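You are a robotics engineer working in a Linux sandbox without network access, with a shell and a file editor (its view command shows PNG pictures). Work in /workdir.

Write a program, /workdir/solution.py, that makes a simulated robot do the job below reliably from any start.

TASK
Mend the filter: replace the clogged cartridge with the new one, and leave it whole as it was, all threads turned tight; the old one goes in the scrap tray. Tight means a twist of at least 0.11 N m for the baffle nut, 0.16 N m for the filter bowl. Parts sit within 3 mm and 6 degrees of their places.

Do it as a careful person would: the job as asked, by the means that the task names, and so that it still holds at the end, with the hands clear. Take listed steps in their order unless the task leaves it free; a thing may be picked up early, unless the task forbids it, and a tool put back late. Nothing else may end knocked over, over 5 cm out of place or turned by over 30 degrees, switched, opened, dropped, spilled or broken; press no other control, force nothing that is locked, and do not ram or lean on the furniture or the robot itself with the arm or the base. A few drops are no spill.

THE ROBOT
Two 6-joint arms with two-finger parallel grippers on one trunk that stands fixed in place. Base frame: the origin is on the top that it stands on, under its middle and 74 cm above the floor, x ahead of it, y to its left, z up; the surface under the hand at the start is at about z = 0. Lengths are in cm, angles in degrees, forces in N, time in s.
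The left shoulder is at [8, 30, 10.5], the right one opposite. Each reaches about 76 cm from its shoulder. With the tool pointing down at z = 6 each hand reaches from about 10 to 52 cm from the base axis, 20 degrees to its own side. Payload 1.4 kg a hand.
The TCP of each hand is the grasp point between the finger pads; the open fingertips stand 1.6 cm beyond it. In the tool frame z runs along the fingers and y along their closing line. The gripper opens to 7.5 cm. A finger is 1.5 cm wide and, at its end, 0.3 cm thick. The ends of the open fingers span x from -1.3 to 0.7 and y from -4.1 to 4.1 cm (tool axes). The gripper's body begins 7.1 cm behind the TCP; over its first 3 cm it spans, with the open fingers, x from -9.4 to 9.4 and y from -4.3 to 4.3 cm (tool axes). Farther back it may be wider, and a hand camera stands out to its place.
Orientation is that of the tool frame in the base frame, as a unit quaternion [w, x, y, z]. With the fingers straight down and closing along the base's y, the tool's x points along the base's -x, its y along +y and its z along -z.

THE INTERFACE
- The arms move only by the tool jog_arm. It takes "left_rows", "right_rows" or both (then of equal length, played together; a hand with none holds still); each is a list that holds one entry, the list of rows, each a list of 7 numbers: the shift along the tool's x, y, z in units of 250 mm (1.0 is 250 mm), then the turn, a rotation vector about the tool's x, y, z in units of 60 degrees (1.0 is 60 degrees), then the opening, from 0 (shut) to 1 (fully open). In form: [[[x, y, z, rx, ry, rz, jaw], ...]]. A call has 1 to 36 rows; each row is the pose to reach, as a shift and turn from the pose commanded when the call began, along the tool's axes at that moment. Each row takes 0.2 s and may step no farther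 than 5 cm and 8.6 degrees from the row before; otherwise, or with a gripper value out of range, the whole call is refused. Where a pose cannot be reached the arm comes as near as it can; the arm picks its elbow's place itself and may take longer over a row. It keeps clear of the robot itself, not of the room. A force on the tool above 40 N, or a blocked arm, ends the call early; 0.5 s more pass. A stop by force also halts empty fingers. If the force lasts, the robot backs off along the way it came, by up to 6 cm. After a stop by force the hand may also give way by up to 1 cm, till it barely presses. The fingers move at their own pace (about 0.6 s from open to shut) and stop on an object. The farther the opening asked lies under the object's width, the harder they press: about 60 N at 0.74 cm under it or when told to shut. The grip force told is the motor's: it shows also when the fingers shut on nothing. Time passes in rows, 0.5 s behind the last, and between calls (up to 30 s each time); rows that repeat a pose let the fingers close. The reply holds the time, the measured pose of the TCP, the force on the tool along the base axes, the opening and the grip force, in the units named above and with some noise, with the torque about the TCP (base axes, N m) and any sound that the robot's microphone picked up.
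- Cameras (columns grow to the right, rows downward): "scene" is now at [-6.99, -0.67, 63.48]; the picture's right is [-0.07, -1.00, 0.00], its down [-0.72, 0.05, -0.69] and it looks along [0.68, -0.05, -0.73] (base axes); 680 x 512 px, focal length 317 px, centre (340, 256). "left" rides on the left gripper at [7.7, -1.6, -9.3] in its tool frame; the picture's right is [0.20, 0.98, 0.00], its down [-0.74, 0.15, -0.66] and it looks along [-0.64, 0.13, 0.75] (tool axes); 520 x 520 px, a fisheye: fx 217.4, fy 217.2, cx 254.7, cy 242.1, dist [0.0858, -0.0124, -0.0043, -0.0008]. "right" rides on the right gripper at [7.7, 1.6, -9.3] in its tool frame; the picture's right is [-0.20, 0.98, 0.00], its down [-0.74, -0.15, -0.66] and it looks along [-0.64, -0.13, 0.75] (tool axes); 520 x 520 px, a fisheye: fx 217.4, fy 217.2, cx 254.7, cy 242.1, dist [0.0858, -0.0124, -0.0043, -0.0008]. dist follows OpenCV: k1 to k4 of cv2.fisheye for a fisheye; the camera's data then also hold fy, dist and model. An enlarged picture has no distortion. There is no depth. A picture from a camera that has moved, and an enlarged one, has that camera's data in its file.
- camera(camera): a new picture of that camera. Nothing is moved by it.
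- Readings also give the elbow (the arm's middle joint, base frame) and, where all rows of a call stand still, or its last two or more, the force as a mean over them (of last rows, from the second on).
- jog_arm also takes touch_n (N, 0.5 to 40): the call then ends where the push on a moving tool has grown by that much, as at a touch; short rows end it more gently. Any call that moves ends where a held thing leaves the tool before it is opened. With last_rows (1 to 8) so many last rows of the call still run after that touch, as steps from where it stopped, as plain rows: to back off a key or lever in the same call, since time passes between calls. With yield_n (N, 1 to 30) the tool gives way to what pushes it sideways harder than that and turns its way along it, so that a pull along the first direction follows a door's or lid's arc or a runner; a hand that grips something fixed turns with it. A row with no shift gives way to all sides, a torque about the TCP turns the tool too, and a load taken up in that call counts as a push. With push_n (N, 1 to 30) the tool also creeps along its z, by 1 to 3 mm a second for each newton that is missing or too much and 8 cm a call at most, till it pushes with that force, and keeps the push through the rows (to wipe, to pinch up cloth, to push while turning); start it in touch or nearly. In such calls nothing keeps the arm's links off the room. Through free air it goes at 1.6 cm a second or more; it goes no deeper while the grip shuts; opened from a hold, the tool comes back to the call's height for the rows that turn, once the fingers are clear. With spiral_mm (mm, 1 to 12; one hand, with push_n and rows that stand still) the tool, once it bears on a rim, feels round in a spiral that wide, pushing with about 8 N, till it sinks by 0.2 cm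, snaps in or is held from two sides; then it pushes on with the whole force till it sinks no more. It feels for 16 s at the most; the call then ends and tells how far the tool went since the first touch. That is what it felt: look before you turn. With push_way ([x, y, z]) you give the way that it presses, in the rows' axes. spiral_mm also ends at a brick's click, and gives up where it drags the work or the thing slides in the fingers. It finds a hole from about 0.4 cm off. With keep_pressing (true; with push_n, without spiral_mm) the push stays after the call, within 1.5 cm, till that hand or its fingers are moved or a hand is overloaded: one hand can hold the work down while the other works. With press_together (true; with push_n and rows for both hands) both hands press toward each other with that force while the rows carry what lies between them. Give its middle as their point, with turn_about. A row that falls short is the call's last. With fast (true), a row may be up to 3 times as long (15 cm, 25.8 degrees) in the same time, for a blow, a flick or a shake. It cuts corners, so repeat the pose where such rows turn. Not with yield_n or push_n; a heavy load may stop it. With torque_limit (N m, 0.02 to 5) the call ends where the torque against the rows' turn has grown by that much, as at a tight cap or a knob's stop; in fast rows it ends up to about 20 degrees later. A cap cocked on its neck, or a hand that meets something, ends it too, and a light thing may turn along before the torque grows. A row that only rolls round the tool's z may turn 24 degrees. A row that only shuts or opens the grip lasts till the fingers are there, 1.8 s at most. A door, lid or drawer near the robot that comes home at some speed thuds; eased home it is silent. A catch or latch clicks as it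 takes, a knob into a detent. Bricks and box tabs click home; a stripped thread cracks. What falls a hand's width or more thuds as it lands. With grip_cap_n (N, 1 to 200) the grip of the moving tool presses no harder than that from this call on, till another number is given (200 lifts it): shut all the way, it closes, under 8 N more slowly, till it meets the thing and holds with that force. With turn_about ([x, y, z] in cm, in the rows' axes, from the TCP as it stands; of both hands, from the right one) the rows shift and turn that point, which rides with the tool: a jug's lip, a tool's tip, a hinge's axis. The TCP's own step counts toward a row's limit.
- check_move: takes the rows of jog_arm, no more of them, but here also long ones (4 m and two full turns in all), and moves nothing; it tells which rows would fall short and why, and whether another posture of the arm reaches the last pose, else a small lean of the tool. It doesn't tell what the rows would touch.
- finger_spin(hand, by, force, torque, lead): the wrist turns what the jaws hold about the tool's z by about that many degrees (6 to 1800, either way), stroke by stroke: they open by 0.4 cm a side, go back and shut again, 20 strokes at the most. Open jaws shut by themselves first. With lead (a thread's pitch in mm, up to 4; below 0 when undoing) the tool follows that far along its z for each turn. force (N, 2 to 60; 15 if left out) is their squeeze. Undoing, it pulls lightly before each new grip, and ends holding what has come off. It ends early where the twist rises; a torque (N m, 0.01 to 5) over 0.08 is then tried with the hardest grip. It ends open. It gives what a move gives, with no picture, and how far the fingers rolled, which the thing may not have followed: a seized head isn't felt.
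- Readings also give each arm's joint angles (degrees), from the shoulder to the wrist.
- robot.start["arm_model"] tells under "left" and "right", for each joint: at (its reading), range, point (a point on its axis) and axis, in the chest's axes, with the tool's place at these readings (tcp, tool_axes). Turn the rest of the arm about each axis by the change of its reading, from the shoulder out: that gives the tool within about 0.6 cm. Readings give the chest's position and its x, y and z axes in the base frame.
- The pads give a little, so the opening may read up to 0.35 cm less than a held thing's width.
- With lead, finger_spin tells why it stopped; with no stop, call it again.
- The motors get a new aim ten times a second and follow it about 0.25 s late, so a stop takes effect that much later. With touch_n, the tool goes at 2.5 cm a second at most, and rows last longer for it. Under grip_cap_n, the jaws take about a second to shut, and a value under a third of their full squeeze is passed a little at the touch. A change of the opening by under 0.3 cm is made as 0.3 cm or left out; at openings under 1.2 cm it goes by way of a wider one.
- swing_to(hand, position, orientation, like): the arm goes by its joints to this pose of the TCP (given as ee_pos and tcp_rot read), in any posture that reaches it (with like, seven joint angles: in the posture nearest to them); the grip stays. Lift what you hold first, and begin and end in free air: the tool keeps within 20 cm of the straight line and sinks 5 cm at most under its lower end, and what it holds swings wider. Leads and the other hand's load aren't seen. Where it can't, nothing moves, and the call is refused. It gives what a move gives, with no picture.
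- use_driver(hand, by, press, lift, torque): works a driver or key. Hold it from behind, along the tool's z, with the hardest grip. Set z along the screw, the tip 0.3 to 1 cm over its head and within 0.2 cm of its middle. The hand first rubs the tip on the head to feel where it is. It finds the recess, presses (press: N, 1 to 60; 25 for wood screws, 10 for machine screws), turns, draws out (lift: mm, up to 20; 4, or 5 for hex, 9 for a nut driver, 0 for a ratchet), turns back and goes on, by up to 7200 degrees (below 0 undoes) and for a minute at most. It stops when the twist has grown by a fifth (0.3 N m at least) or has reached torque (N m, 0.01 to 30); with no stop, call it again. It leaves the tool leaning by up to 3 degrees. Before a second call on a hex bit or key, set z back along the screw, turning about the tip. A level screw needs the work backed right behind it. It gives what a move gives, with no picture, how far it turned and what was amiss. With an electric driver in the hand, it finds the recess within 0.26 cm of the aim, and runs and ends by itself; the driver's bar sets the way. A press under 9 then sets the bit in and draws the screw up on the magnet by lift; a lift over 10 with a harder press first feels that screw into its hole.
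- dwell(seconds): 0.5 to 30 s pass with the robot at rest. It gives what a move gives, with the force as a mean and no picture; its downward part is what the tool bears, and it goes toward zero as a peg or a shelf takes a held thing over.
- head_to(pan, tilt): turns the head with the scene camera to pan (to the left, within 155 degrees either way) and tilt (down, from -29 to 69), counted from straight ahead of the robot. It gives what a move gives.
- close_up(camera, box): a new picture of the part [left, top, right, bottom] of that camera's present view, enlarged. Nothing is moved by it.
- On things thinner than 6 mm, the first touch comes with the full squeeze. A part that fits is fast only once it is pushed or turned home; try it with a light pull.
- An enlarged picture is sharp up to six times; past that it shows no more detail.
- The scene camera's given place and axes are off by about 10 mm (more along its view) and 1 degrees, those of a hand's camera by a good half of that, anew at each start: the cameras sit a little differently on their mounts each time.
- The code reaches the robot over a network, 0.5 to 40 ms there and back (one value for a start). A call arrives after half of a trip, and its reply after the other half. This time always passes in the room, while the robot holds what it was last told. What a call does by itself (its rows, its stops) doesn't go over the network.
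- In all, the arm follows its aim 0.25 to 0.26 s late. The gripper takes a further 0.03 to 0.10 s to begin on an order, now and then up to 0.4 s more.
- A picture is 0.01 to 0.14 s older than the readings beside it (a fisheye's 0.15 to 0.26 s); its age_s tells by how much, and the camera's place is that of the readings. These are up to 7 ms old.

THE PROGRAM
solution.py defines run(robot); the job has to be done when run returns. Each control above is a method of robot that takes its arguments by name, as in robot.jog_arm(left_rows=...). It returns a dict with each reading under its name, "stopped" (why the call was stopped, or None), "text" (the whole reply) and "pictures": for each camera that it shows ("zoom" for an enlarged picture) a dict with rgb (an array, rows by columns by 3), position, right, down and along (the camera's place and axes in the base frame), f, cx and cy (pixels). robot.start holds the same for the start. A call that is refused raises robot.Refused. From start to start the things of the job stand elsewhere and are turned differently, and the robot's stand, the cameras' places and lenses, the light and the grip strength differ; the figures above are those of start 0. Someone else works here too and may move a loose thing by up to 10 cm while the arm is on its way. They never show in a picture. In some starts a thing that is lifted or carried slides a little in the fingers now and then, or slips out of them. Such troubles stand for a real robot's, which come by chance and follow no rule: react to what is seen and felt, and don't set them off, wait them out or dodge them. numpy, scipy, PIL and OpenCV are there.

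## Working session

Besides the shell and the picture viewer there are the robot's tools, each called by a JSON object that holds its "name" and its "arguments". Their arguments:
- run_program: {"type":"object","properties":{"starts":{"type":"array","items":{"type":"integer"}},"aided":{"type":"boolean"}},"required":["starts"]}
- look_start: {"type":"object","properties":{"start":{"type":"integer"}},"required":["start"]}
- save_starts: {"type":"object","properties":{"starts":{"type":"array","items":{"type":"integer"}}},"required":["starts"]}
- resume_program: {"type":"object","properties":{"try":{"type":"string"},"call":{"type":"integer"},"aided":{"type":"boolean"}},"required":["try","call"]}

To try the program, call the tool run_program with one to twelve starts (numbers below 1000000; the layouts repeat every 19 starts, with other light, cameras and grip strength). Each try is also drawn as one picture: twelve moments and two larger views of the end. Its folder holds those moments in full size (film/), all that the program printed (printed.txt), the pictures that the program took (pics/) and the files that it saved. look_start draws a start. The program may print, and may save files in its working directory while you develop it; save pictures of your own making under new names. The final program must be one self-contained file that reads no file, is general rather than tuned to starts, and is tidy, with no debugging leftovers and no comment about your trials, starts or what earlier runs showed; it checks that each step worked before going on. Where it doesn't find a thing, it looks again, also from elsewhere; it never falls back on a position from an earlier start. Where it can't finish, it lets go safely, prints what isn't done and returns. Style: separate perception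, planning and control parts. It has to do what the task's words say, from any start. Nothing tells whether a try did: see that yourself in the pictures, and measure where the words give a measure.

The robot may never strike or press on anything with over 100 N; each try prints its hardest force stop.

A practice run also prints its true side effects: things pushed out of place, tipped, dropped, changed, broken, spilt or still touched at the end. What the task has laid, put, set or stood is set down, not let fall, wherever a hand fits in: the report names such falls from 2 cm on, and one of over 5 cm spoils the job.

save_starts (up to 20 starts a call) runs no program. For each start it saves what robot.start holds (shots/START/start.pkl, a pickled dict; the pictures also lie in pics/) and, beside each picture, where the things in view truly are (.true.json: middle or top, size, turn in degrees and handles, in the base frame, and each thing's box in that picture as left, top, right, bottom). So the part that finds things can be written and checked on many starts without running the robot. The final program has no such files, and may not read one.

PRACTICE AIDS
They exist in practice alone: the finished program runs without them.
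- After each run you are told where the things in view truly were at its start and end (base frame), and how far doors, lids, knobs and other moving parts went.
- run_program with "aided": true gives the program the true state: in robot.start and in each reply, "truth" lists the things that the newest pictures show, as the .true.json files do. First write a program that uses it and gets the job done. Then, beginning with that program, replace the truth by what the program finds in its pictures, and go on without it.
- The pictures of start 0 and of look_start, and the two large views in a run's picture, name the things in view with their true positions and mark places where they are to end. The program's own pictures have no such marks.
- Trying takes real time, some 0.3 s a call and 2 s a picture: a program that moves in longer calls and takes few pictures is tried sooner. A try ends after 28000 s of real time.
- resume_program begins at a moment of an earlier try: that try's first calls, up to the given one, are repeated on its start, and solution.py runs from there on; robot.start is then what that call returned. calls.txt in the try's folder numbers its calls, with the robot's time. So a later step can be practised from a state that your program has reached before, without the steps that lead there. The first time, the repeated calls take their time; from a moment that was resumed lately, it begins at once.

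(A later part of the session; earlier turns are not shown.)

```bash
cd /workdir; sed -n 1080,1660p dev/solution_v6_final.py
```

```text
        self.aim = self.read_pose()
        for tool in line(self.pose(), goal, 0.15):
            self.move(tool, stride=0.06, loaded=True)
            if self.push(way) > CONTACT:
                return True
        return False

    def approach(self, goal):
        """Goes to the goal at a slow pace; true if the tool met something and stopped there.

        The joints' friction can pass for a touch, so each stop is tested at rest.
        """
        for touch in (6, 8, 10, 13, 16):
            if not self.move(goal, stride=0.5, touch_n=touch)["stopped"]:
                return False
            if self.creep(line(self.pose(), goal, 0.15)[:3][-1]):
                break
        return True

    def set_jaws(self, opening, force=200):
        self.opening = opening
        self.link.jog({self: [self.aim]}, rest=0, grip_cap_n=force)
        return self.reading("gripper_width")

    def grasp(self, part, place):
        """Shuts the fingers, which centre it between them, on a part that stands at this place."""
        width = self.set_jaws(0, part.squeeze)
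        if not -0.4 < width - part.width < 0.85:
            raise Setback(f"the fingers missed the {part.name}")
        hold = inverse(self.pose()) @ place
        self.load, self.hold = part, pose((0, -transform(hold, part.hold * UP)[1], 0)) @ hold

    def release(self, opening):
        self.load = None
        self.set_jaws(opening)

    def pressing(self, reading, force):
        """The command that presses down with a force near this reading, allowing for what has given way."""
        given = np.clip(self.read_pose()[2, 3] - reading[2, 3], -1.5, 1.0)
        return self.arm.strained(raised(reading, given), self.joints(), -force * UP)


@dataclass(frozen=True)
class Thread:
    pitch: float
    turns: float
    torque: float       # N m to tighten it with, well above the least that counts as tight

    def lead(self, degrees):
        return self.pitch * degrees / 360


THREADS = {BOWL: Thread(0.2, 3, 0.28), NUT: Thread(0.1, 6, 0.2)}
STROKE = 120
NIPPLE = (13.5, 0.3, 1.6)       # the height, and the least and greatest width, of the bowl's drain nipple
DOUBT = 0.15                    # how much better a thing has to show where a mistake is likely
TRIES = 4


def rest_height(part):
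    """The height of a part's foot when it is laid on the filter and not yet screwed down."""
    thread = THREADS.get(part)
    return part.seat + (thread.pitch * thread.turns if thread else 0.0)


class Job:
    """The steps of the job, each with its check."""

    def __init__(self, robot):
        self.link = Link(robot)
        self.scene = Scene()
        self.hands = {}
        self.active = None
        self.is_latched = True

    # ---- getting about

    def prepare(self):
        view = View(self.link.robot.start["pictures"]["scene"])
        pan, tilt = self.link.readings["head pan, tilt"]
        for turn in (10, -10, 0, None):
            self.board = find_board(view)
            if self.board is not None:
                break
            if turn is None:
                raise Trouble("the service board is not to be seen")
            self.link.call("head_to", pan=pan + turn, tilt=tilt + 5)
            view = View(self.link.picture("scene"))
        self.scene_error = inverse(view.told) @ self.board @ view.pose
        self.hands = {side: Hand(self.link, side, self.board) for side in ("left", "right")}
        self.planner = Planner(self.scene, {side: hand.arm for side, hand in self.hands.items()})
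        for hand in reversed(self.hands.values()):
            self.calibrate(hand)
        view.board_colour = view.measure_board_colour()
        for thing in (TRAY, NEW):
            self.find(thing, view)

    def calibrate(self, hand):
        """Finds the camera's place on the hand, then the hand's place over the board."""
        sign = 1 if hand.side == "left" else -1
        hand.move(tool_pose(hand.pose()[:3, 3] + (-3, 0, 8), 0, 25))
        for yaw, lean in ((0, 60), (25, 60), (-25, 45), (0, 25), (-25, 25)):
            hand.move(tool_pose(transform(hand.from_base, (37, sign * 30, 30)), sign * yaw, lean))
            if hand.calibrate_mount():
                break
        self.use(hand)
        for x, y, yaw in ((-12, 15, 0), (-6, 14, -20), (-10, 10, -20), (-13, 8, 0), (-4, 16, -35), (-9, 18, 0)):
            hand.move(tool_pose((x, sign * y, 19), sign * yaw, 18))
            hand.look()
            if hand.is_calibrated():
                return
        raise Trouble(f"the {hand.side} camera does not see the board")

    def use(self, hand):
        """Sends the hand that worked last out of the way, unless it is this one."""
        if self.active not in (hand, None):
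            idle = self.active
            sign = 1 if idle.side == "left" else -1
            self.travel(idle, tool_pose(transform(idle.from_base, (30, sign * 37, 23)), 0, 28))
        self.active = hand

    def travel(self, hand, goal):
        for _ in range(2):
            if not hand.move(*self.scene.route(hand.shape(), hand.pose(), goal))["stopped"]:
                return
            hand.move(raised(hand.pose(), 2))
        raise Setback(f"the {hand.side} hand met something on its way")

    # ---- finding things

    def scene_view(self):
        view = View(self.link.picture("scene"))
        view.pose = inverse(self.board) @ view.told @ self.scene_error
        locate_camera(view)
        view.board_colour = view.measure_board_colour()
        return view

    def lookouts(self):
        """Views of the board from one place after another."""
        self.use(None)
        yield self.scene_view()
        for (side, sign), x in product((("left", 1), ("right", -1)), (0, -10)):
            hand = self.hands[side]
            self.use(hand)
            spot = np.array([x, sign * 13, 19])
            self.travel(hand, tool_pose(spot, hand.arm.heading(spot), 28))
            yield hand.look()

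    def search(self, thing, view):
        """Looks for a thing in a view and notes where it is.

        It has to show clearly to overrule a noted place, or where a hand has gone for it in vain.
        """
        stances = [upright((0, 0, 0), yaw) for yaw in (range(0, 180, 15) if thing is TRAY else [0])]
        place, score = search_part(view, thing, stances, self.scene.possible_spots(thing))
        if thing in self.scene.places or self.planner.has_failed_at(place[:3, 3]):
            score -= DOUBT
        if score > thing.score:
            self.scene.places[thing] = place
        return score > thing.score

    def find(self, thing, view):
        """Finds a thing whose place is not known, from other viewpoints too if this view fails."""
        self.scene.places.pop(thing, None)
        if not any(self.search(thing, view) for view in chain([view], self.lookouts())):
            raise Trouble(f"the {thing.name} is not to be found")

    def sight(self, thing, view):
        """Where a view shows a thing close to its noted place, or None."""
        expected = self.scene.places[thing]
        place, score = fit_part(view, thing, expected, level_spans(thing, expected, 1.0))
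        return place if score > thing.score else None

    def confirm(self, thing, hand, view=None):
        """Checks from nearby that a thing is where it is expected, and takes note of any small offset."""
        place = self.sight(thing, view or hand.look())
        if place is None:
            return False
        if self.scene.is_mounted(thing):
            hand.correct(*(transform(at, thing.hold * UP) for at in (place, self.scene.places[thing])))
        else:
            self.scene.places[thing] = place
        return True

    def review(self, hand):
        """Takes note of loose things that have gone from their places and show clearly elsewhere."""
        views = hand.look_past_load(), self.scene_view()
        for thing in self.scene.loose():
            if all(self.sight(thing, view) is None for view in views):
                any(self.search(thing, view) for view in views)

    # ---- taking and leaving parts

    def hover_pose(self, part, tool):
        """The tool pose raised so that the open fingers clear the part, or the whole filter."""
        top = self.scene.top() if self.scene.is_mounted(part) else self.scene.foot(part)[2] + part.height
        return raised(tool, top + HOVER + 1.7 - tool[2, 3])

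    def reach_for(self, part, *destinations):
        """Brings the open fingers of a fitting hand round the part; returns that hand and the hold.

        The hand is to reach any destination too, and for a part that has one, others are moved aside.
        """
        for _ in range(8):
            foot = self.scene.foot(part)
            merit, side, lean = self.planner.choose(part, [foot, *destinations])
            if merit < 0.25 and destinations and (other := self.planner.hindrance(part, [foot, *destinations])):
                self.persist(self.move_aside, other)
                continue
            if merit < -0.3:
                break
            hand, hold = self.hands[side], nominal_hold(part, lean)
            yaw = self.planner.best_yaw(side, part, hold, foot)[1]
            if self.come_over(hand, part, hold, yaw) and self.come_down(hand, part, hold, yaw):
                return hand, hold
            self.planner.failures.append((side, foot, yaw))
        raise Trouble(f"no hand can get at the {part.name}")

    def come_over(self, hand, part, hold, yaw):
        """Centres the open fingers over a part; if it is not there, finds it and returns false."""
        self.use(hand)
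        hand.opening = opening_for(part)
        for _ in range(2):
            self.travel(hand, self.hover_pose(part, holding(hold, self.scene.foot(part), yaw)))
            view = hand.look()
            if not self.confirm(part, hand, view):
                self.find(part, view)
                return False
        hand.settle(self.hover_pose(part, holding(hold, self.scene.foot(part), yaw)), 0.15)
        return True

    def come_down(self, hand, part, hold, yaw):
        """Lowers the open fingers round a part; if they meet something, raises them and returns false."""
        tool = holding(hold, self.scene.foot(part), yaw)
        if not hand.approach(tool):
            if self.scene.is_mounted(part):
                self.confirm(part, hand)
            if hand.settle(tool) < 0.35:
                return True
        hand.move(self.hover_pose(part, tool), stride=1.2)
        return False

    def lift(self, hand):
        """Takes the held part up from where it stands, and clear of the filter if it is on it."""
        self.scene.places.pop(hand.load, None)
        height = self.scene.top() - hand.foot()[2] if is_on_axis(hand.foot()) else 0
        hand.move(raised(hand.pose(), max(height, 0) + HOVER), stride=0.8)

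    def withdraw(self, hand, part):
        hand.release(opening_for(part))
        hand.move(max(hand.pose(), self.hover_pose(part, hand.pose()), key=lambda tool: tool[2, 3]), stride=1.2)

    def carry_over(self, hand, foot):
        """Carries the held part to hang over a spot; returns the hand's yaw there."""
        self.use(hand)
        yaw = self.planner.best_yaw(hand.side, hand.load, hand.hold, foot)[1]
        self.travel(hand, holding(hand.hold, foot + (HOVER + hand.load.slack) * UP, yaw))
        hand.check_hold()
        return yaw

    def set_down(self, hand, foot, yaw):
        """Lowers the held part till it stands on the spot below, lets go and looks that it stands."""
        part = hand.load
        hand.settle(holding(hand.hold, (*foot[:2], hand.foot()[2]), yaw), 0.2)
        if not hand.approach(holding(hand.hold, foot + 0.3 * UP, yaw)):
            hand.creep(holding(hand.hold, foot - 0.8 * UP, yaw))
        if hand.foot()[2] > foot[2] + 1.2:
            self.planner.failures.append((hand.side, foot, yaw))
            raise Setback(f"the {part.name} meets something on its way down")
        self.scene.places[part] = upright((*hand.foot()[:2], foot[2]), yaw_of(hand.pose() @ hand.hold))
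        self.withdraw(hand, part)
        view = hand.look()
        if not self.confirm(part, hand, view):
            self.search(part, view)

    def park(self, hand):
        """Stands the held part on a free spot of the board."""
        self.review(hand)
        foot = self.planner.parking_spot(hand.side, hand.load, hand.hold)
        self.set_down(hand, foot, self.carry_over(hand, foot))

    def scrap(self, hand):
        """Stands the held part in the tray."""
        self.review(hand)
        yaw = self.carry_over(hand, self.planner.tray_spot())
        view = hand.look_past_load()
        if not self.confirm(TRAY, hand, view):
            self.find(TRAY, view)
            yaw = self.carry_over(hand, self.planner.tray_spot())
            self.confirm(TRAY, hand, hand.look_past_load())
        self.set_down(hand, self.planner.tray_spot(), yaw)
        if not self.scene.is_scrapped(OLD):
            raise Setback(f"the {OLD.name} is not in the tray")

    def move_aside(self, part):
        hand, _ = self.reach_for(part)
        hand.grasp(part, self.scene.places[part])
        self.lift(hand)
        self.park(hand)

    def comes_off(self, hand):
        """Lifts the held part a little and looks whether the filter's head stays down."""
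        before, start = hand.look(), hand.pose()
        hand.move(raised(start, 1.0), stride=0.25)
        if hand.pose()[2, 3] < start[2, 3] + 0.85:
            hand.move(raised(start, 1.0), stride=0.25)
        rise = head_rise(before, hand.look())
        if rise > 0.25:
            hand.move(start, stride=0.15)
        return rise <= 0.25

    def take_off(self, part):
        """Takes the outermost part off the filter and parks it, or leaves it in the tray."""
        if not self.scene.is_mounted(part) and (part is not OLD or self.scene.is_scrapped(part)):
            return
        if self.is_latched:
            self.unlatch_guard()
        hand, hold = self.reach_for(part, *[self.planner.tray_spot()] * (part is OLD))
        if part in THREADS:
            self.unscrew(hand, part, hold)
        else:
            hand.grasp(part, self.scene.places[part])
            if self.scene.is_mounted(part) and not self.comes_off(hand):
                self.is_latched = part is GUARD
                raise Setback(f"the {part.name} does not come off")
        self.lift(hand)
        (self.scrap if part is OLD else self.park)(hand)

    def put_on(self, part):
        """Fetches a part, sets it on the filter and makes it fast."""
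        hand, hold = self.reach_for(part, rest_height(part) * UP)
        hand.grasp(part, self.scene.places[part])
        if not self.scene.is_mounted(part) or self.scene.foot(part)[2] > rest_height(part) + 0.3:
            self.lift(hand)
            self.seat(hand)
        if part in THREADS:
            self.screw_on(hand, hold)
        elif part is GUARD:
            self.click_on(hand)
        self.scene.places[part] = upright(part.seat * UP)
        self.withdraw(hand, part)
        if not any(self.sight(part, look()) is not None for look in (hand.look, self.scene_view)):
            raise Setback(f"the {part.name} is not seen in its place")

    def seat(self, hand):
        """Carries the held part over the filter and lowers it into its place."""
        part, yaw = hand.load, hand.arm.heading(np.zeros(3))
        if part is GUARD:
            yaw = np.clip(yaw_of(inverse(hand.hold)), yaw - STROKE / 2, yaw + STROKE / 2)
        over = (self.scene.top() + HOVER) * UP
        self.travel(hand, holding(hand.hold, over + part.slack * UP, yaw))
        hand.check_hold()
        for count in (3, 7, 27):
            hand.move(holding(hand.hold, over, yaw), stride=1.0)
            if hand.check_hold() > part.slack / 2:
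                raise Setback(f"the {part.name} has slid to the fingertips")
            if self.feel_in(hand, seating_offsets(yaw)[:count], yaw):
                self.scene.places[part] = upright(rest_height(part) * UP)
                return
        raise Setback(f"the {part.name} does not go on")

    def feel_in(self, hand, offsets, yaw):
        """Tries the held part at these offsets from the filter's axis; true once it sinks into its place."""
        low_enough = 0.45
        if hand.load is NUT:    # it sinks so little that the stud's top is felt first, for comparison
            low_enough = self.touch_down(hand, 0.5 * hand.pose()[:3, 1] * (1, 1, 0), yaw) - 0.3
            hand.move(raised(hand.pose(), 0.5), stride=0.3)
        for offset in offsets:
            height = self.touch_down(hand, offset, yaw)
            if height < low_enough:
                return True
            if height < 1.5:
                low_enough = max(low_enough, height - 0.4)
            hand.move(raised(hand.pose(), 0.5), stride=0.3)
        return False

    def touch_down(self, hand, offset, yaw):
        """Lowers the held part over the filter till it bears; returns how far above its place it then is."""
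        rest = offset + rest_height(hand.load) * UP
        hand.settle(holding(hand.hold, offset + hand.foot()[2] * UP, yaw), 0.05)
        if hand.foot()[2] < rest[2] + 1.3 or not hand.approach(holding(hand.hold, rest + 1.1 * UP, yaw)):
            hand.creep(holding(hand.hold, rest - 0.8 * UP, yaw))
        return hand.foot()[2] - rest[2]

    # ---- threads

    def turn(self, hand, hold, yaw, foot, **options):
        """Turns the tool about the filter's axis to a yaw, while the part's foot goes to a height."""
        start = np.array([yaw_of(hand.pose()), (hand.pose() @ hold)[2, 3]])
        steps = np.linspace(start, (yaw, foot), int(abs(yaw - start[0]) / 7) + 2)[1:]
        return hand.move(*[holding(hold, z * UP, angle) for angle, z in steps], **options)

    def regrip(self, hand, part, hold, yaw, look):
        hand.release(2 * part.radius + 1.2)
        self.turn(hand, hold, yaw, self.scene.foot(part)[2])
        if look:
            self.confirm(part, hand)
            hand.settle(holding(hold, self.scene.foot(part), yaw))
        hand.grasp(part, self.scene.places[part])

    def threaded(self, part, degrees):
        """The height of the part's foot after it is undone by so many more degrees."""
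        return np.clip(self.scene.foot(part)[2] + THREADS[part].lead(degrees), part.seat, rest_height(part))

    def unscrew(self, hand, part, hold):
        """Turns the part off its thread stroke by stroke and ends holding it."""
        thread, middle = THREADS[part], hand.arm.heading(np.zeros(3))
        due = (rest_height(part) - self.scene.foot(part)[2]) / thread.lead(1) + 120
        for stroke in range(int(6 * thread.turns) + 6):
            self.regrip(hand, part, hold, middle - STROKE / 2, look=stroke % 6 < 2)
            is_last = due <= STROKE / 2
            sweep = STROKE / 2 if is_last else STROKE
            foot = self.threaded(part, sweep)
            limit = {"torque_limit": 0.15} if due <= STROKE else {}     # past the thread's end it must turn freely
            is_last |= bool(self.turn(hand, hold, middle - STROKE / 2 + sweep, foot, **limit)["stopped"])
            self.scene.places[part] = upright(foot * UP)
            due -= sweep
            if stroke % 6 == 0:
                hand.look()
            if is_last:
                if self.comes_off(hand):
                    return
                due = 300
        raise Trouble(f"the {part.name} does not come off its thread")

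    def screw_on(self, hand, hold):
        """Turns the held part down its thread till it is tight."""
        part, middle = hand.load, hand.arm.heading(np.zeros(3))
        thread, drag = THREADS[part], [0.04]
        for stroke in range(int(6 * thread.turns) + 6):
            if stroke:
                self.regrip(hand, part, hold, middle + STROKE / 2, look=stroke % 6 == 1)
            start, grip = yaw_of(hand.pose()), hold if stroke else hand.hold
            reply = self.turn(hand, grip, middle - STROKE / 2, self.threaded(part, -STROKE) - 0.05,
                              torque_limit=thread.torque / 2)
            twist = hand.reading("torque")[2]
            if not reply["stopped"] and twist < np.median(drag) + thread.torque / 2:
                drag.append(twist)
            elif self.tighten(hand, grip, middle - STROKE / 2 - 10, np.median(drag) + thread.torque):
                if self.scene.foot(part)[2] < (part.seat + rest_height(part)) / 2:
                    return
                break
            self.scene.places[part] = upright(self.threaded(part, yaw_of(hand.pose()) - start) * UP)
            if stroke == 0:
                hand.look()
        self.unscrew(hand, part, hold)
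        self.lift(hand)
        raise Setback(f"the {part.name} does not run down its thread")

    @staticmethod
    def tighten(hand, hold, last_yaw, twist):
        """Turns on in small steps till the wrist feels this twist; false if the stroke ends first."""
        foot, yaw = (hand.pose() @ hold)[2, 3], yaw_of(hand.pose())
        while yaw > last_yaw:
            yaw -= 3 if hand.reading("torque")[2] < twist / 2 else 1
            hand.move(holding(hold, foot * UP, yaw), loaded=True)
            if hand.reading("torque")[2] > twist:
                return True
        return False

    # ---- the guard's catch

    def close_in(self, hand, grip, standoff):
        """Brings a hand from the side to a grip on the filter; false if it meets something first."""
        self.travel(hand, raised(grip @ pose((0, 0, -standoff - 3)), 4))
        self.confirm(GUARD, hand)
        hand.move(raised(grip @ pose((0, 0, -standoff)), 1))
        self.confirm(GUARD, hand)
        if hand.approach(grip):
            return False
        self.confirm(GUARD, hand)
        return hand.settle(grip, 0.1) < 0.4

    def back_out(self, hand, opening):
        hand.release(opening)
        hand.move(raised(hand.pose() @ pose((0, 0, -5)), 1), raised(hand.pose() @ pose((0, 0, -7)), 4))

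    def unlatch_guard(self):
        """One hand holds the filter down by its nipple while the other pulls the guard out of its catch."""
        puller, holder = self.hands["left"], self.hands["right"]
        self.use(holder)
        self.link.sounds.clear()
        holder.opening, puller.opening = 3.0, FULL_OPENING
        if (self.close_in(holder, tool_pose(NIPPLE[0] * UP, 110, 72) @ pose((0, 0, -0.3)), 3)
                and NIPPLE[1] < holder.set_jaws(0, 25) < NIPPLE[2]):
            if self.close_in(puller, tool_pose((GUARD.seat + 4.5) * UP, -70, 58), 5):
                puller.set_jaws(0)
                self.pull_apart(puller, holder)
            self.back_out(puller, FULL_OPENING)
        self.back_out(holder, 3.0)
        self.is_latched = "pop" not in self.link.sounds
        if self.is_latched:
            self.active = puller
            self.use(holder)
            raise Setback("the bowl guard does not come out of its catch")

    def pull_apart(self, puller, holder):
        """Pulls harder and harder till the catch is heard to give, then eases off."""
        grips = {hand: hand.read_pose() for hand in (puller, holder)}
        for pull in np.arange(4, 45, 2):
            reply = self.link.jog({puller: [puller.pressing(grips[puller], -pull)],
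                                   holder: [holder.pressing(grips[holder], min(pull + 1, 33))]})
            if "pop" in self.link.sounds or reply["stopped"]:
                break
        self.link.jog({hand: [nudged(hand.aim, difference(grip, hand.aim) * k / 10) for k in range(1, 11)]
                       for hand, grip in grips.items()})

    def click_on(self, hand):
        """Presses the guard down, harder and harder, till its catch is heard."""
        hand.set_jaws(0)
        start = hand.aim = hand.read_pose()
        for push in np.arange(3, 50, 2):
            reply = self.link.jog({hand: [hand.pressing(start, push)]})
            if "snap" in self.link.sounds or reply["stopped"]:
                break
        self.link.jog({hand: line(hand.aim, start, 0.2)})
        if "snap" not in self.link.sounds:
            raise Setback("the bowl guard does not click on")

    # ---- setbacks

    def recover(self, part):
        """Frees the hand after a setback and finds out where the part is now."""
        hand = self.active
        if hand is None or self.is_latched and hand.load is None:
            return
        if part in self.scene.places:
            self.withdraw(hand, part)
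        elif hand.load:
            self.lift(hand)
            self.park(hand)
        else:
            hand.release(opening_for(part))
            hand.move(raised(hand.pose(), max(part.height, 3)), stride=1.2)
            self.find(part, hand.look())

    def persist(self, step, part):
        """Does a step, and after a setback does it again."""
        for attempt in range(TRIES):
            try:
                if attempt:
                    self.recover(part)
                return step(part)
            except Setback as setback:
                reason = setback
        raise Trouble(reason)

    def stand_clear(self):
        """Puts down what is still held, if it can, and takes the hand away from the work."""
        for hand in self.hands.values():
            if hand.load:
                with suppress(Trouble):
                    self.use(hand)
                    self.recover(hand.load)
        with suppress(Trouble):
            self.use(None)


def run(robot):
    job = Job(robot)
    steps = [(job.take_off, part) for part in (GUARD, BOWL, NUT, OLD)]
    steps += [(job.put_on, part) for part in (NEW, NUT, BOWL, GUARD)]
    try:
        job.prepare()
        while steps:
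            job.persist(*steps[0])
            del steps[0]
    except Trouble as trouble:
        undone = ", ".join(f"{step.__name__.replace('_', ' ')} the {part.name}" for step, part in steps)
        print(f"Stopped because {trouble}. Not done: {undone}.")
    else:
        print("Done: the filter is mended.")
    job.stand_clear()
```

{"name": "run_program", "arguments": {"starts": [122,123,124,125,126,127,128,129,130,131,132,133], "aided": false}}

```text
start 122: the program ran to its end; ended at 1239 s after 616 calls; force stops 0; side effects: none; picture: runs/038_start122/film.png
truly, at the start (base frame, cm): cartridge middle [33.9, 17.4, 2.5], turned -106.0 degrees; baffle nut middle [34.0, 4.0, 9.0], turned -90.0 degrees; filter bowl middle [34.0, 4.0, 9.0], turned -90.0 degrees; bowl guard middle [34.0, 4.0, 7.9], turned -90.0 degrees; clogged cartridge middle [34.0, 4.0, 6.6], turned -90.0 degrees; scrap tray top [38.5, -13.5, 1.2], turned -90.0 degrees; scrap tray middle [38.5, -13.5, 2.2], turned -90.0 degrees; yellow cloth middle [26.6, -43.0, 1.7], its own corners [[36.7, -40.4, 0.8], [34.6, -48.5, 0.1], [21.4, -46.5, 0.1], [21.7, -32.9, 0.1]], 29% lying open; grey t-shirt middle [30.7, 51.7, 4.4], its own corners (two of the hem, then the upper outer ends) [[31.6, 42.3, 0.4], [28.8, 52.7, 0.2], [43.6, 43.6, 1.2], [24.8, 44.8, 0.1]], the middle of its top edge [34.0, 62.7, 0.4], 12% lying open; filter head middle [34.0, 4.0, 5.2], turned -90.0 degrees; filter service board middle [34.0, 4.0, 1.0], turned -90.0 degrees; filter leaflet middle [60.5, 3.1, 13.3], turned -95.0 degrees
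truly, at the end (base frame, cm): cartridge middle [34.0, 4.0, 6.6], turned 144.0 degrees; baffle nut middle [34.0, 4.0, 9.0], turned 74.0 degrees; filter bowl middle [34.0, 4.0, 9.0], turned 97.0 degrees; bowl guard middle [34.0, 4.0, 7.9], turned -87.0 degrees; clogged cartridge middle [38.3, -13.6, 2.9], turned -143.0 degrees; scrap tray top [38.5, -13.5, 1.2], turned -90.0 degrees; yellow cloth middle [26.6, -43.0, 1.7], its own corners [[36.7, -40.4, 0.8], [34.6, -48.5, 0.1], [21.4, -46.5, 0.1], [21.7, -32.9, 0.1]], 29% lying open; grey t-shirt middle [30.7, 51.7, 4.4], its own corners (two of the hem, then the upper outer ends) [[31.6, 42.3, 0.4], [28.8, 52.7, 0.2], [43.6, 43.6, 1.2], [24.8, 44.8, 0.1]], the middle of its top edge [34.0, 62.7, 0.4], 12% lying open; scrap tray middle [38.5, -13.5, 2.2], turned -90.0 degrees; filter head middle [34.0, 4.0, 5.2], turned -90.0 degrees; filter service board middle [34.0, 4.0, 1.0], turned -90.0 degrees
Done: the filter is mended.

start 123: the program ran to its end; ended at 1227 s after 598 calls; force stops 0; side effects: none; picture: runs/038_start123/film.png
truly, at the start (base frame, cm): cartridge middle [35.8, -2.8, 2.5], turned -113.0 degrees; baffle nut middle [29.0, 4.0, 9.0], turned -90.0 degrees; filter bowl middle [29.0, 4.0, 9.0], turned -90.0 degrees; bowl guard middle [29.0, 4.0, 7.9], turned -90.0 degrees; scrap tray top [33.5, -13.5, 1.2], turned -90.0 degrees; scrap tray middle [33.5, -13.5, 2.2], turned -90.0 degrees; yellow cloth middle [21.6, -43.0, 1.7], its own corners [[31.7, -40.4, 0.8], [29.6, -48.5, 0.1], [16.4, -46.5, 0.1], [16.7, -32.9, 0.1]], 29% lying open; filter leaflet middle [52.2, -6.7, 13.3], turned -91.0 degrees; grey t-shirt middle [25.7, 51.7, 4.4], its own corners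 (two of the hem, then the upper outer ends) [[26.6, 42.3, 0.4], [23.8, 52.7, 0.2], [38.6, 43.6, 1.2], [19.8, 44.8, 0.1]], the middle of its top edge [29.0, 62.7, 0.4], 12% lying open; filter head middle [29.0, 4.0, 5.2], turned -90.0 degrees; filter service board middle [29.0, 4.0, 1.0], turned -90.0 degrees
truly, at the end (base frame, cm): cartridge middle [29.0, 3.9, 6.6], turned -86.0 degrees; baffle nut middle [29.0, 4.0, 9.0], turned 77.0 degrees; filter bowl middle [29.0, 4.0, 9.0], turned 85.0 degrees; bowl guard middle [29.0, 4.0, 7.9], turned -90.0 degrees; clogged cartridge middle [33.3, -13.5, 2.9], turned -145.0 degrees; scrap tray top [33.5, -13.5, 1.2], turned -90.0 degrees; grey t-shirt middle [25.7, 51.7, 4.4], its own corners (two of the hem, then the upper outer ends) [[26.6, 42.3, 0.4], [23.8, 52.7, 0.2], [38.6, 43.6, 1.2], [19.8, 44.8, 0.1]], the middle of its top edge [29.0, 62.7, 0.4], 12% lying open; yellow cloth middle [21.6, -43.0, 1.7], its own corners [[31.7, -40.4, 0.8], [29.6, -48.5, 0.1], [16.4, -46.5, 0.1], [16.7, -32.9, 0.1]], 29% lying open; scrap tray middle [33.5, -13.5, 2.2], turned -90.0 degrees; filter leaflet middle [52.2, -6.7, 13.3], turned -91.0 degrees; filter head middle [29.0, 4.0, 5.2], turned -91.0 degrees; filter service board middle [29.0, 4.0, 1.0], turned -90.0 degrees
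Done: the filter is mended.

start 124: the program ran to its end; ended at 1239 s after 612 calls; force stops 0; side effects: none; picture: runs/038_start124/film.png
truly, at the start (base frame, cm): cartridge middle [31.1, 16.1, 2.5], turned 132.0 degrees; baffle nut middle [34.0, -1.0, 9.0], turned -90.0 degrees; filter bowl middle [34.0, -1.0, 9.0], turned -90.0 degrees; bowl guard middle [34.0, -1.0, 7.9], turned -90.0 degrees; scrap tray top [38.5, -18.5, 1.2], turned -90.0 degrees; scrap tray middle [38.5, -18.5, 2.2], turned -90.0 degrees; grey t-shirt middle [30.7, 46.7, 4.4], its own corners (two of the hem, then the upper outer ends) [[31.6, 37.3, 0.4], [28.8, 47.7, 0.2], [43.6, 38.6, 1.2], [24.8, 39.8, 0.1]], the middle of its top edge [34.0, 57.7, 0.4], 12% lying open; yellow cloth middle [26.6, -48.0, 1.7], its own corners [[36.7, -45.4, 0.8], [34.6, -53.5, 0.1], [21.4, -51.5, 0.1], [21.7, -37.9, 0.1]], 29% lying open; filter leaflet middle [57.0, 6.3, 13.3], turned -92.0 degrees; filter head middle [34.0, -1.0, 5.2], turned -90.0 degrees; filter service board middle [34.0, -1.0, 1.0], turned -90.0 degrees
truly, at the end (base frame, cm): cartridge middle [34.1, -1.1, 6.6], turned 112.0 degrees; baffle nut middle [34.0, -1.0, 9.0], turned 63.0 degrees; filter bowl middle [34.0, -1.0, 9.0], turned 87.0 degrees; bowl guard middle [34.0, -1.0, 7.9], turned -90.0 degrees; clogged cartridge middle [39.5, -18.6, 2.9], turned -130.0 degrees; scrap tray top [38.5, -18.5, 1.2], turned -90.0 degrees; grey t-shirt middle [30.7, 46.7, 4.4], its own corners (two of the hem, then the upper outer ends) [[31.6, 37.3, 0.4], [28.8, 47.7, 0.2], [43.6, 38.6, 1.2], [24.8, 39.8, 0.1]], the middle of its top edge [34.0, 57.7, 0.4], 12% lying open; yellow cloth middle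 [26.6, -48.0, 1.7], its own corners [[36.7, -45.4, 0.8], [34.6, -53.5, 0.1], [21.4, -51.5, 0.1], [21.7, -37.9, 0.1]], 29% lying open; scrap tray middle [38.5, -18.5, 2.2], turned -90.0 degrees; filter head middle [34.0, -1.0, 5.2], turned -91.0 degrees; filter service board middle [34.0, -1.0, 1.0], turned -90.0 degrees; filter leaflet middle [57.0, 6.3, 13.3], turned -92.0 degrees
Done: the filter is mended.

start 125: the program ran to its end; ended at 1249 s after 604 calls; force stops 0; side effects: none; picture: runs/038_start125/film.png
truly, at the start (base frame, cm): cartridge middle [32.4, 10.7, 2.5], turned -63.0 degrees; baffle nut middle [29.0, -1.0, 9.0], turned -90.0 degrees; filter bowl middle [29.0, -1.0, 9.0], turned -90.0 degrees; bowl guard middle [29.0, -1.0, 7.9], turned -90.0 degrees; scrap tray top [33.5, -18.5, 1.2], turned -90.0 degrees; scrap tray middle [33.5, -18.5, 2.2], turned -90.0 degrees; grey t-shirt middle [25.7, 46.7, 4.4], its own corners (two of the hem, then the upper outer ends) [[26.6, 37.3, 0.4], [23.8, 47.7, 0.2], [38.6, 38.6, 1.2], [19.8, 39.8, 0.1]], the middle of its top edge [29.0, 57.7, 0.4], 12% lying open; yellow cloth middle [21.6, -48.0, 1.7], its own corners [[31.7, -45.4, 0.8], [29.6, -53.5, 0.1], [16.4, -51.5, 0.1], [16.7, -37.9, 0.1]], 29% lying open; filter leaflet middle [54.5, -0.9, 13.3], turned -82.0 degrees; filter head middle [29.0, -1.0, 5.2], turned -90.0 degrees; filter service board middle [29.0, -1.0, 1.0], turned -90.0 degrees
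truly, at the end (base frame, cm): cartridge middle [29.0, -1.0, 6.6], turned -36.0 degrees; baffle nut middle [29.0, -1.1, 9.0], turned 65.0 degrees; filter bowl middle [29.0, -1.1, 9.0], turned 86.0 degrees; bowl guard middle [29.0, -1.1, 7.9], turned -90.0 degrees; clogged cartridge middle [34.3, -18.6, 2.9], turned -134.0 degrees; scrap tray top [33.5, -18.5, 1.2], turned -90.0 degrees; grey t-shirt middle [25.7, 46.7, 4.4], its own corners (two of the hem, then the upper outer ends) [[26.6, 37.3, 0.4], [23.8, 47.7, 0.2], [38.6, 38.6, 1.2], [19.8, 39.8, 0.1]], the middle of its top edge [29.0, 57.7, 0.4], 12% lying open; yellow cloth middle [21.6, -48.0, 1.7], its own corners [[31.7, -45.4, 0.8], [29.6, -53.5, 0.1], [16.4, -51.5, 0.1], [16.7, -37.9, 0.1]], 29% lying open; scrap tray middle [33.5, -18.5, 2.2], turned -90.0 degrees; filter head middle [29.0, -1.1, 5.2], turned -90.0 degrees; filter service board middle [29.0, -1.0, 1.0], turned -90.0 degrees; filter leaflet middle [54.5, -0.9, 13.3], turned -82.0 degrees
Done: the filter is mended.

start 126: the program ran to its end; ended at 1281 s after 634 calls; force stops 0; side effects: none; picture: runs/038_start126/film.png
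truly, at the start (base frame, cm): cartridge middle [29.0, 6.7, 2.5], turned -6.0 degrees; baffle nut middle [34.0, 14.0, 9.0], turned -90.0 degrees; filter bowl middle [34.0, 14.0, 9.0], turned -90.0 degrees; bowl guard middle [34.0, 14.0, 7.9], turned -90.0 degrees; clogged cartridge middle [34.0, 14.0, 6.6], turned -90.0 degrees; scrap tray top [38.5, -3.5, 1.2], turned -90.0 degrees; yellow cloth middle [26.6, -33.0, 1.7], its own corners [[36.7, -30.4, 0.8], [34.6, -38.5, 0.1], [21.4, -36.5, 0.1], [21.7, -22.9, 0.1]], 29% lying open; filter head middle [34.0, 14.0, 5.2], turned -90.0 degrees; filter service board middle [34.0, 14.0, 1.0], turned -90.0 degrees; filter leaflet middle [59.9, 19.2, 13.3], turned -96.0 degrees; scrap tray middle [38.5, -3.5, 2.2], turned -90.0 degrees; grey t-shirt middle [30.7, 61.7, 4.4], its own corners (two of the hem, then the upper outer ends) [[31.6, 52.3, 0.4], [28.8, 62.7, 0.2], [43.6, 53.6, 1.2], [24.8, 54.8, 0.1]], the middle of its top edge [34.0, 72.7, 0.4], 12% lying open
truly, at the end (base frame, cm): cartridge middle [34.1, 14.0, 6.6], turned 52.0 degrees; baffle nut middle [34.0, 14.0, 9.1], turned 91.0 degrees; filter bowl middle [34.0, 14.0, 9.0], turned 86.0 degrees; bowl guard middle [34.0, 14.0, 7.9], turned -89.0 degrees; clogged cartridge middle [39.4, -3.5, 2.9], turned -63.0 degrees; scrap tray top [38.5, -3.5, 1.2], turned -90.0 degrees; yellow cloth middle [26.6, -33.0, 1.7], its own corners [[36.7, -30.4, 0.8], [34.6, -38.5, 0.1], [21.4, -36.5, 0.1], [21.7, -22.9, 0.1]], 29% lying open; grey t-shirt middle [30.7, 61.7, 4.4], its own corners (two of the hem, then the upper outer ends) [[31.6, 52.3, 0.4], [28.8, 62.7, 0.2], [43.6, 53.6, 1.2], [24.8, 54.8, 0.1]], the middle of its top edge [34.0, 72.7, 0.4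], 12% lying open; filter head middle [34.0, 14.0, 5.2], turned -91.0 degrees; filter service board middle [34.0, 14.0, 1.0], turned -90.0 degrees; filter leaflet middle [59.9, 19.2, 13.3], turned -96.0 degrees; scrap tray middle [38.5, -3.5, 2.2], turned -90.0 degrees
Done: the filter is mended.

start 127: the program ran to its end; ended at 1249 s after 628 calls; force stops 0; side effects: none; picture: runs/038_start127/film.png
truly, at the start (base frame, cm): cartridge middle [33.3, 21.4, 2.5], turned 28.0 degrees; baffle nut middle [34.0, 14.0, 9.0], turned -90.0 degrees; filter bowl middle [34.0, 14.0, 9.0], turned -90.0 degrees; bowl guard middle [34.0, 14.0, 7.9], turned -90.0 degrees; clogged cartridge middle [34.0, 14.0, 6.6], turned -90.0 degrees; scrap tray top [38.5, -3.5, 1.2], turned -90.0 degrees; yellow cloth middle [26.6, -33.0, 1.7], its own corners [[36.7, -30.4, 0.8], [34.6, -38.5, 0.1], [21.4, -36.5, 0.1], [21.7, -22.9, 0.1]], 29% lying open; filter head middle [34.0, 14.0, 5.2], turned -90.0 degrees; filter service board middle [34.0, 14.0, 1.0], turned -90.0 degrees; scrap tray middle [38.5, -3.5, 2.2], turned -90.0 degrees; filter leaflet middle [61.6, 4.3, 13.3], turned -91.0 degrees; grey t-shirt middle [30.7, 61.7, 4.4], its own corners (two of the hem, then the upper outer ends) [[31.6, 52.3, 0.4], [28.8, 62.7, 0.2], [43.6, 53.6, 1.2], [24.8, 54.8, 0.1]], the middle of its top edge [34.0, 72.7, 0.4], 12% lying open
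truly, at the end (base frame, cm): cartridge middle [34.0, 14.0, 6.6], turned 77.0 degrees; baffle nut middle [34.0, 14.0, 9.0], turned 71.0 degrees; filter bowl middle [34.0, 14.0, 9.0], turned 86.0 degrees; bowl guard middle [34.0, 14.0, 7.9], turned -90.0 degrees; clogged cartridge middle [39.4, -3.6, 2.9], turned -75.0 degrees; scrap tray top [38.5, -3.5, 1.2], turned -90.0 degrees; yellow cloth middle [26.6, -33.0, 1.7], its own corners [[36.7, -30.4, 0.8], [34.6, -38.5, 0.1], [21.4, -36.5, 0.1], [21.7, -22.9, 0.1]], 29% lying open; grey t-shirt middle [30.7, 61.7, 4.4], its own corners (two of the hem, then the upper outer ends) [[31.6, 52.3, 0.4], [28.8, 62.7, 0.2], [43.6, 53.6, 1.2], [24.8, 54.8, 0.1]], the middle of its top edge [34.0, 72.7, 0.4], 12% lying open; filter head middle [34.0, 14.0, 5.2], turned -90.0 degrees; filter service board middle [34.0, 14.0, 1.0], turned -90.0 degrees; scrap tray middle [38.5, -3.5, 2.2], turned -90.0 degrees
Done: the filter is mended.

start 128: the program ran to its end; ended at 1224 s after 604 calls; force stops 0; side effects: none; picture: runs/038_start128/film.png
truly, at the start (base frame, cm): cartridge middle [43.5, 7.4, 2.5], turned 138.0 degrees; baffle nut middle [34.0, 9.0, 9.0], turned -90.0 degrees; filter bowl middle [34.0, 9.0, 9.0], turned -90.0 degrees; bowl guard middle [34.0, 9.0, 7.9], turned -90.0 degrees; clogged cartridge middle [34.0, 9.0, 6.6], turned -90.0 degrees; scrap tray top [38.5, -8.5, 1.2], turned -90.0 degrees; yellow cloth middle [26.6, -38.0, 1.7], its own corners [[36.7, -35.4, 0.8], [34.6, -43.5, 0.1], [21.4, -41.5, 0.1], [21.7, -27.9, 0.1]], 29% lying open; filter head middle [34.0, 9.0, 5.2], turned -90.0 degrees; scrap tray middle [38.5, -8.5, 2.2], turned -90.0 degrees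; filter service board middle [34.0, 9.0, 1.0], turned -90.0 degrees; filter leaflet middle [59.4, 10.3, 13.3], turned -90.0 degrees; grey t-shirt middle [30.7, 56.7, 4.4], its own corners (two of the hem, then the upper outer ends) [[31.6, 47.3, 0.4], [28.8, 57.7, 0.2], [43.6, 48.6, 1.2], [24.8, 49.8, 0.1]], the middle of its top edge [34.0, 67.7, 0.4], 12% lying open
truly, at the end (base frame, cm): cartridge middle [34.1, 8.9, 6.6], turned 85.0 degrees; baffle nut middle [34.1, 9.0, 9.0], turned 77.0 degrees; filter bowl middle [34.1, 9.0, 9.0], turned 61.0 degrees; bowl guard middle [34.1, 9.0, 7.9], turned -92.0 degrees; clogged cartridge middle [38.6, -8.8, 2.9], turned -88.0 degrees; scrap tray top [38.5, -8.5, 1.2], turned -90.0 degrees; yellow cloth middle [26.6, -38.0, 1.7], its own corners [[36.7, -35.4, 0.8], [34.6, -43.5, 0.1], [21.4, -41.5, 0.1], [21.7, -27.9, 0.1]], 29% lying open; grey t-shirt middle [30.7, 56.7, 4.4], its own corners (two of the hem, then the upper outer ends) [[31.6, 47.3, 0.4], [28.8, 57.7, 0.2], [43.6, 48.6, 1.2], [24.8, 49.8, 0.1]], the middle of its top edge [34.0, 67.7, 0.4], 12% lying open; filter head middle [34.1, 9.0, 5.2], turned -90.0 degrees; filter service board middle [34.0, 9.0, 1.0], turned -90.0 degrees; scrap tray middle [38.5, -8.5, 2.2], turned -90.0 degrees; filter leaflet middle [59.4, 10.3, 13.3], turned -90.0 degrees
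Done: the filter is mended.

start 129: the program ran to its end; ended at 1340 s after 703 calls; force stops 0; side effects: none; picture: runs/038_start129/film.png
truly, at the start (base frame, cm): cartridge middle [36.1, 15.0, 2.5], turned 38.0 degrees; baffle nut middle [34.0, 4.0, 9.0], turned -90.0 degrees; filter bowl middle [34.0, 4.0, 9.0], turned -90.0 degrees; bowl guard middle [34.0, 4.0, 7.9], turned -90.0 degrees; clogged cartridge middle [34.0, 4.0, 6.6], turned -90.0 degrees; scrap tray top [38.5, -13.5, 1.2], turned -90.0 degrees; scrap tray middle [38.5, -13.5, 2.2], turned -90.0 degrees; yellow cloth middle [26.6, -43.0, 1.7], its own corners [[36.7, -40.4, 0.8], [34.6, -48.5, 0.1], [21.4, -46.5, 0.1], [21.7, -32.9, 0.1]], 29% lying open; grey t-shirt middle [30.7, 51.7, 4.4], its own corners (two of the hem, then the upper outer ends) [[31.6, 42.3, 0.4], [28.8, 52.7, 0.2], [43.6, 43.6, 1.2], [24.8, 44.8, 0.1]], the middle of its top edge [34.0, 62.7, 0.4], 12% lying open; filter head middle [34.0, 4.0, 5.2], turned -90.0 degrees; filter service board middle [34.0, 4.0, 1.0], turned -90.0 degrees; filter leaflet middle [58.6, 1.4, 13.3], turned -94.0 degrees
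truly, at the end (base frame, cm): cartridge middle [34.0, 4.0, 6.6], turned -41.0 degrees; baffle nut middle [34.0, 3.9, 9.0], turned 102.0 degrees; filter bowl middle [34.0, 3.9, 9.0], turned 81.0 degrees; bowl guard middle [34.0, 3.9, 7.9], turned -87.0 degrees; clogged cartridge middle [38.4, -13.7, 2.9], turned -148.0 degrees; scrap tray top [38.5, -13.5, 1.2], turned -90.0 degrees; yellow cloth middle [26.6, -43.0, 1.7], its own corners [[36.7, -40.4, 0.8], [34.6, -48.5, 0.1], [21.4, -46.5, 0.1], [21.7, -32.9, 0.1]], 29% lying open; grey t-shirt middle [30.7, 51.7, 4.4], its own corners (two of the hem, then the upper outer ends) [[31.6, 42.3, 0.4], [28.8, 52.7, 0.2], [43.6, 43.6, 1.2], [24.8, 44.8, 0.1]], the middle of its top edge [34.0, 62.7, 0.4], 12% lying open; scrap tray middle [38.5, -13.5, 2.2], turned -90.0 degrees; filter head middle [34.0, 3.9, 5.2], turned -90.0 degrees; filter service board middle [34.0, 4.0, 1.0], turned -90.0 degrees
Done: the filter is mended.

start 130: the program ran to its end; ended at 1356 s after 699 calls; force stops 0; side effects: none; picture: runs/038_start130/film.png
truly, at the start (base frame, cm): cartridge middle [26.8, 18.2, 2.5], turned -9.0 degrees; baffle nut middle [29.0, 4.0, 9.0], turned -90.0 degrees; filter bowl middle [29.0, 4.0, 9.0], turned -90.0 degrees; bowl guard middle [29.0, 4.0, 7.9], turned -90.0 degrees; scrap tray top [33.5, -13.5, 1.2], turned -90.0 degrees; scrap tray middle [33.5, -13.5, 2.2], turned -90.0 degrees; yellow cloth middle [21.6, -43.0, 1.7], its own corners [[31.7, -40.4, 0.8], [29.6, -48.5, 0.1], [16.4, -46.5, 0.1], [16.7, -32.9, 0.1]], 29% lying open; filter leaflet middle [55.2, 7.5, 13.3], turned -86.0 degrees; grey t-shirt middle [25.7, 51.7, 4.4], its own corners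 (two of the hem, then the upper outer ends) [[26.6, 42.3, 0.4], [23.8, 52.7, 0.2], [38.6, 43.6, 1.2], [19.8, 44.8, 0.1]], the middle of its top edge [29.0, 62.7, 0.4], 12% lying open; filter head middle [29.0, 4.0, 5.2], turned -90.0 degrees; filter service board middle [29.0, 4.0, 1.0], turned -90.0 degrees
truly, at the end (base frame, cm): cartridge middle [29.0, 3.9, 6.6], turned -36.0 degrees; baffle nut middle [29.0, 3.9, 9.0], turned 112.0 degrees; filter bowl middle [29.0, 3.9, 9.0], turned 93.0 degrees; bowl guard middle [29.0, 3.9, 7.9], turned -91.0 degrees; clogged cartridge middle [33.2, -13.6, 2.9], turned -144.0 degrees; scrap tray top [33.5, -13.5, 1.2], turned -90.0 degrees; yellow cloth middle [21.6, -43.0, 1.7], its own corners [[31.7, -40.4, 0.8], [29.6, -48.5, 0.1], [16.4, -46.5, 0.1], [16.7, -32.9, 0.1]], 29% lying open; grey t-shirt middle [25.7, 51.7, 4.4], its own corners (two of the hem, then the upper outer ends) [[26.6, 42.3, 0.4], [23.8, 52.7, 0.2], [38.6, 43.6, 1.2], [19.8, 44.8, 0.1]], the middle of its top edge [29.0, 62.7, 0.4], 12% lying open; scrap tray middle [33.5, -13.5, 2.2], turned -90.0 degrees; filter head middle [29.0, 3.9, 5.2], turned -90.0 degrees; filter service board middle [29.0, 4.0, 1.0], turned -90.0 degrees; filter leaflet middle [55.2, 7.5, 13.3], turned -86.0 degrees
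Done: the filter is mended.

start 131: the program ran to its end; ended at 1256 s after 633 calls; force stops 0; side effects: none; picture: runs/038_start131/film.png
truly, at the start (base frame, cm): cartridge middle [33.9, 24.3, 2.5], turned -145.0 degrees; baffle nut middle [29.0, 14.0, 9.0], turned -90.0 degrees; filter bowl middle [29.0, 14.0, 9.0], turned -90.0 degrees; bowl guard middle [29.0, 14.0, 7.9], turned -90.0 degrees; scrap tray top [33.5, -3.5, 1.2], turned -90.0 degrees; filter leaflet middle [55.3, 15.8, 13.3], turned -84.0 degrees; filter head middle [29.0, 14.0, 5.2], turned -90.0 degrees; yellow cloth middle [21.6, -33.0, 1.7], its own corners [[31.7, -30.4, 0.8], [29.6, -38.5, 0.1], [16.4, -36.5, 0.1], [16.7, -22.9, 0.1]], 29% lying open; filter service board middle [29.0, 14.0, 1.0], turned -90.0 degrees; scrap tray middle [33.5, -3.5, 2.2], turned -90.0 degrees; grey t-shirt middle [25.7, 61.7, 4.4], its own corners (two of the hem, then the upper outer ends) [[26.6, 52.3, 0.4], [23.8, 62.7, 0.2], [38.6, 53.6, 1.2], [19.8, 54.8, 0.1]], the middle of its top edge [29.0, 72.7, 0.4], 12% lying open
truly, at the end (base frame, cm): cartridge middle [29.1, 14.0, 6.6], turned -170.0 degrees; baffle nut middle [29.0, 14.0, 9.0], turned 90.0 degrees; filter bowl middle [29.0, 14.0, 9.0], turned 89.0 degrees; bowl guard middle [29.0, 14.0, 7.9], turned -89.0 degrees; clogged cartridge middle [34.2, -3.5, 2.9], turned -60.0 degrees; scrap tray top [33.5, -3.5, 1.2], turned -90.0 degrees; yellow cloth middle [21.6, -33.0, 1.7], its own corners [[31.7, -30.4, 0.8], [29.6, -38.5, 0.1], [16.4, -36.5, 0.1], [16.7, -22.9, 0.1]], 29% lying open; grey t-shirt middle [25.7, 61.7, 4.4], its own corners (two of the hem, then the upper outer ends) [[26.6,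 52.3, 0.4], [23.8, 62.7, 0.2], [38.6, 53.6, 1.2], [19.8, 54.8, 0.1]], the middle of its top edge [29.0, 72.7, 0.4], 12% lying open; filter head middle [29.0, 14.0, 5.2], turned -91.0 degrees; filter service board middle [29.0, 14.0, 1.0], turned -90.0 degrees; filter leaflet middle [55.3, 15.8, 13.3], turned -84.0 degrees; scrap tray middle [33.5, -3.5, 2.2], turned -90.0 degrees
Done: the filter is mended.

start 132: the program ran to its end; ended at 1280 s after 647 calls; force stops 0; side effects: none; picture: runs/038_start132/film.png
truly, at the start (base frame, cm): cartridge middle [30.7, 18.1, 2.5], turned 152.0 degrees; baffle nut middle [34.0, 4.0, 9.0], turned -90.0 degrees; filter bowl middle [34.0, 4.0, 9.0], turned -90.0 degrees; bowl guard middle [34.0, 4.0, 7.9], turned -90.0 degrees; scrap tray top [38.5, -13.5, 1.2], turned -90.0 degrees; scrap tray middle [38.5, -13.5, 2.2], turned -90.0 degrees; yellow cloth middle [26.6, -43.0, 1.7], its own corners [[36.7, -40.4, 0.8], [34.6, -48.5, 0.1], [21.4, -46.5, 0.1], [21.7, -32.9, 0.1]], 29% lying open; grey t-shirt middle [30.7, 51.7, 4.4], its own corners (two of the hem, then the upper outer ends) [[31.6, 42.3, 0.4], [28.8, 52.7, 0.2], [43.6, 43.6, 1.2], [24.8, 44.8, 0.1]], the middle of its top edge [34.0, 62.7, 0.4], 12% lying open; filter leaflet middle [58.3, 9.3, 13.3], turned -90.0 degrees; filter head middle [34.0, 4.0, 5.2], turned -90.0 degrees; filter service board middle [34.0, 4.0, 1.0], turned -90.0 degrees
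truly, at the end (base frame, cm): cartridge middle [34.1, 3.9, 6.6], turned 132.0 degrees; baffle nut middle [34.0, 3.9, 9.0], turned 79.0 degrees; filter bowl middle [34.0, 3.9, 9.0], turned 75.0 degrees; bowl guard middle [34.0, 3.9, 7.9], turned -88.0 degrees; clogged cartridge middle [38.3, -13.7, 2.9], turned -128.0 degrees; scrap tray top [38.5, -13.5, 1.2], turned -90.0 degrees; yellow cloth middle [26.6, -43.0, 1.7], its own corners [[36.7, -40.4, 0.8], [34.6, -48.5, 0.1], [21.4, -46.5, 0.1], [21.7, -32.9, 0.1]], 29% lying open; grey t-shirt middle [30.7, 51.7, 4.4], its own corners (two of the hem, then the upper outer ends) [[31.6, 42.3, 0.4], [28.8, 52.7, 0.2], [43.6, 43.6, 1.2], [24.8, 44.8, 0.1]], the middle of its top edge [34.0, 62.7, 0.4], 12% lying open; scrap tray middle [38.5, -13.5, 2.2], turned -90.0 degrees; filter head middle [34.0, 3.9, 5.2], turned -91.0 degrees; filter service board middle [34.0, 4.0, 1.0], turned -90.0 degrees; filter leaflet middle [58.3, 9.3, 13.3], turned -90.0 degrees
Done: the filter is mended.

start 133: the program ran to its end; ended at 1246 s after 608 calls; force stops 0; side effects: none; picture: runs/038_start133/film.png
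truly, at the start (base frame, cm): cartridge middle [31.7, -8.8, 2.5], turned -68.0 degrees; baffle nut middle [34.0, -1.0, 9.0], turned -90.0 degrees; filter bowl middle [34.0, -1.0, 9.0], turned -90.0 degrees; bowl guard middle [34.0, -1.0, 7.9], turned -90.0 degrees; scrap tray top [37.8, 9.0, 1.2], turned 4.0 degrees; grey t-shirt middle [30.7, 46.7, 4.4], its own corners (two of the hem, then the upper outer ends) [[31.6, 37.3, 0.4], [28.8, 47.7, 0.2], [43.6, 38.6, 1.2], [24.8, 39.8, 0.1]], the middle of its top edge [34.0, 57.7, 0.4], 12% lying open; scrap tray middle [37.8, 9.0, 2.2], turned 4.0 degrees; yellow cloth middle [26.6, -48.0, 1.7], its own corners [[36.7, -45.4, 0.8], [34.6, -53.5, 0.1], [21.4, -51.5, 0.1], [21.7, -37.9, 0.1]], 29% lying open; filter head middle [34.0, -1.0, 5.2], turned -90.0 degrees; filter leaflet middle [58.8, -4.7, 13.3], turned -90.0 degrees; filter service board middle [34.0, -1.0, 1.0], turned -90.0 degrees
truly, at the end (base frame, cm): cartridge middle [34.0, -1.0, 6.6], turned -86.0 degrees; baffle nut middle [34.0, -1.1, 9.0], turned 111.0 degrees; filter bowl middle [34.0, -1.1, 9.0], turned 53.0 degrees; bowl guard middle [34.0, -1.1, 7.9], turned -38.0 degrees; clogged cartridge middle [37.6, 9.1, 2.9], turned -105.0 degrees; scrap tray top [37.8, 8.9, 1.2], turned 4.0 degrees; grey t-shirt middle [30.7, 46.7, 4.4], its own corners (two of the hem, then the upper outer ends) [[31.6, 37.3, 0.4], [28.8, 47.7, 0.2], [43.6, 38.6, 1.2], [24.8, 39.8, 0.1]], the middle of its top edge [34.0, 57.7, 0.4], 12% lying open; yellow cloth middle [26.6, -48.0, 1.7], its own corners [[36.7, -45.4, 0.8], [34.6, -53.5, 0.1], [21.4, -51.5, 0.1], [21.7, -37.9, 0.1]], 29% lying open; scrap tray middle [37.8, 8.9, 2.2], turned 4.0 degrees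; filter head middle [34.0, -1.1, 5.2], turned -90.0 degrees; filter service board middle [34.0, -1.0, 1.0], turned -90.0 degrees; folded grey t-shirt middle [15.4, 73.1, 2.9], turned -89.0 degrees; filter leaflet middle [58.8, -4.7, 13.3], turned -90.0 degrees; folded grey t-shirt middle [15.9, 73.7, 1.0], turned -91.0 degrees
Done: the filter is mended.
```

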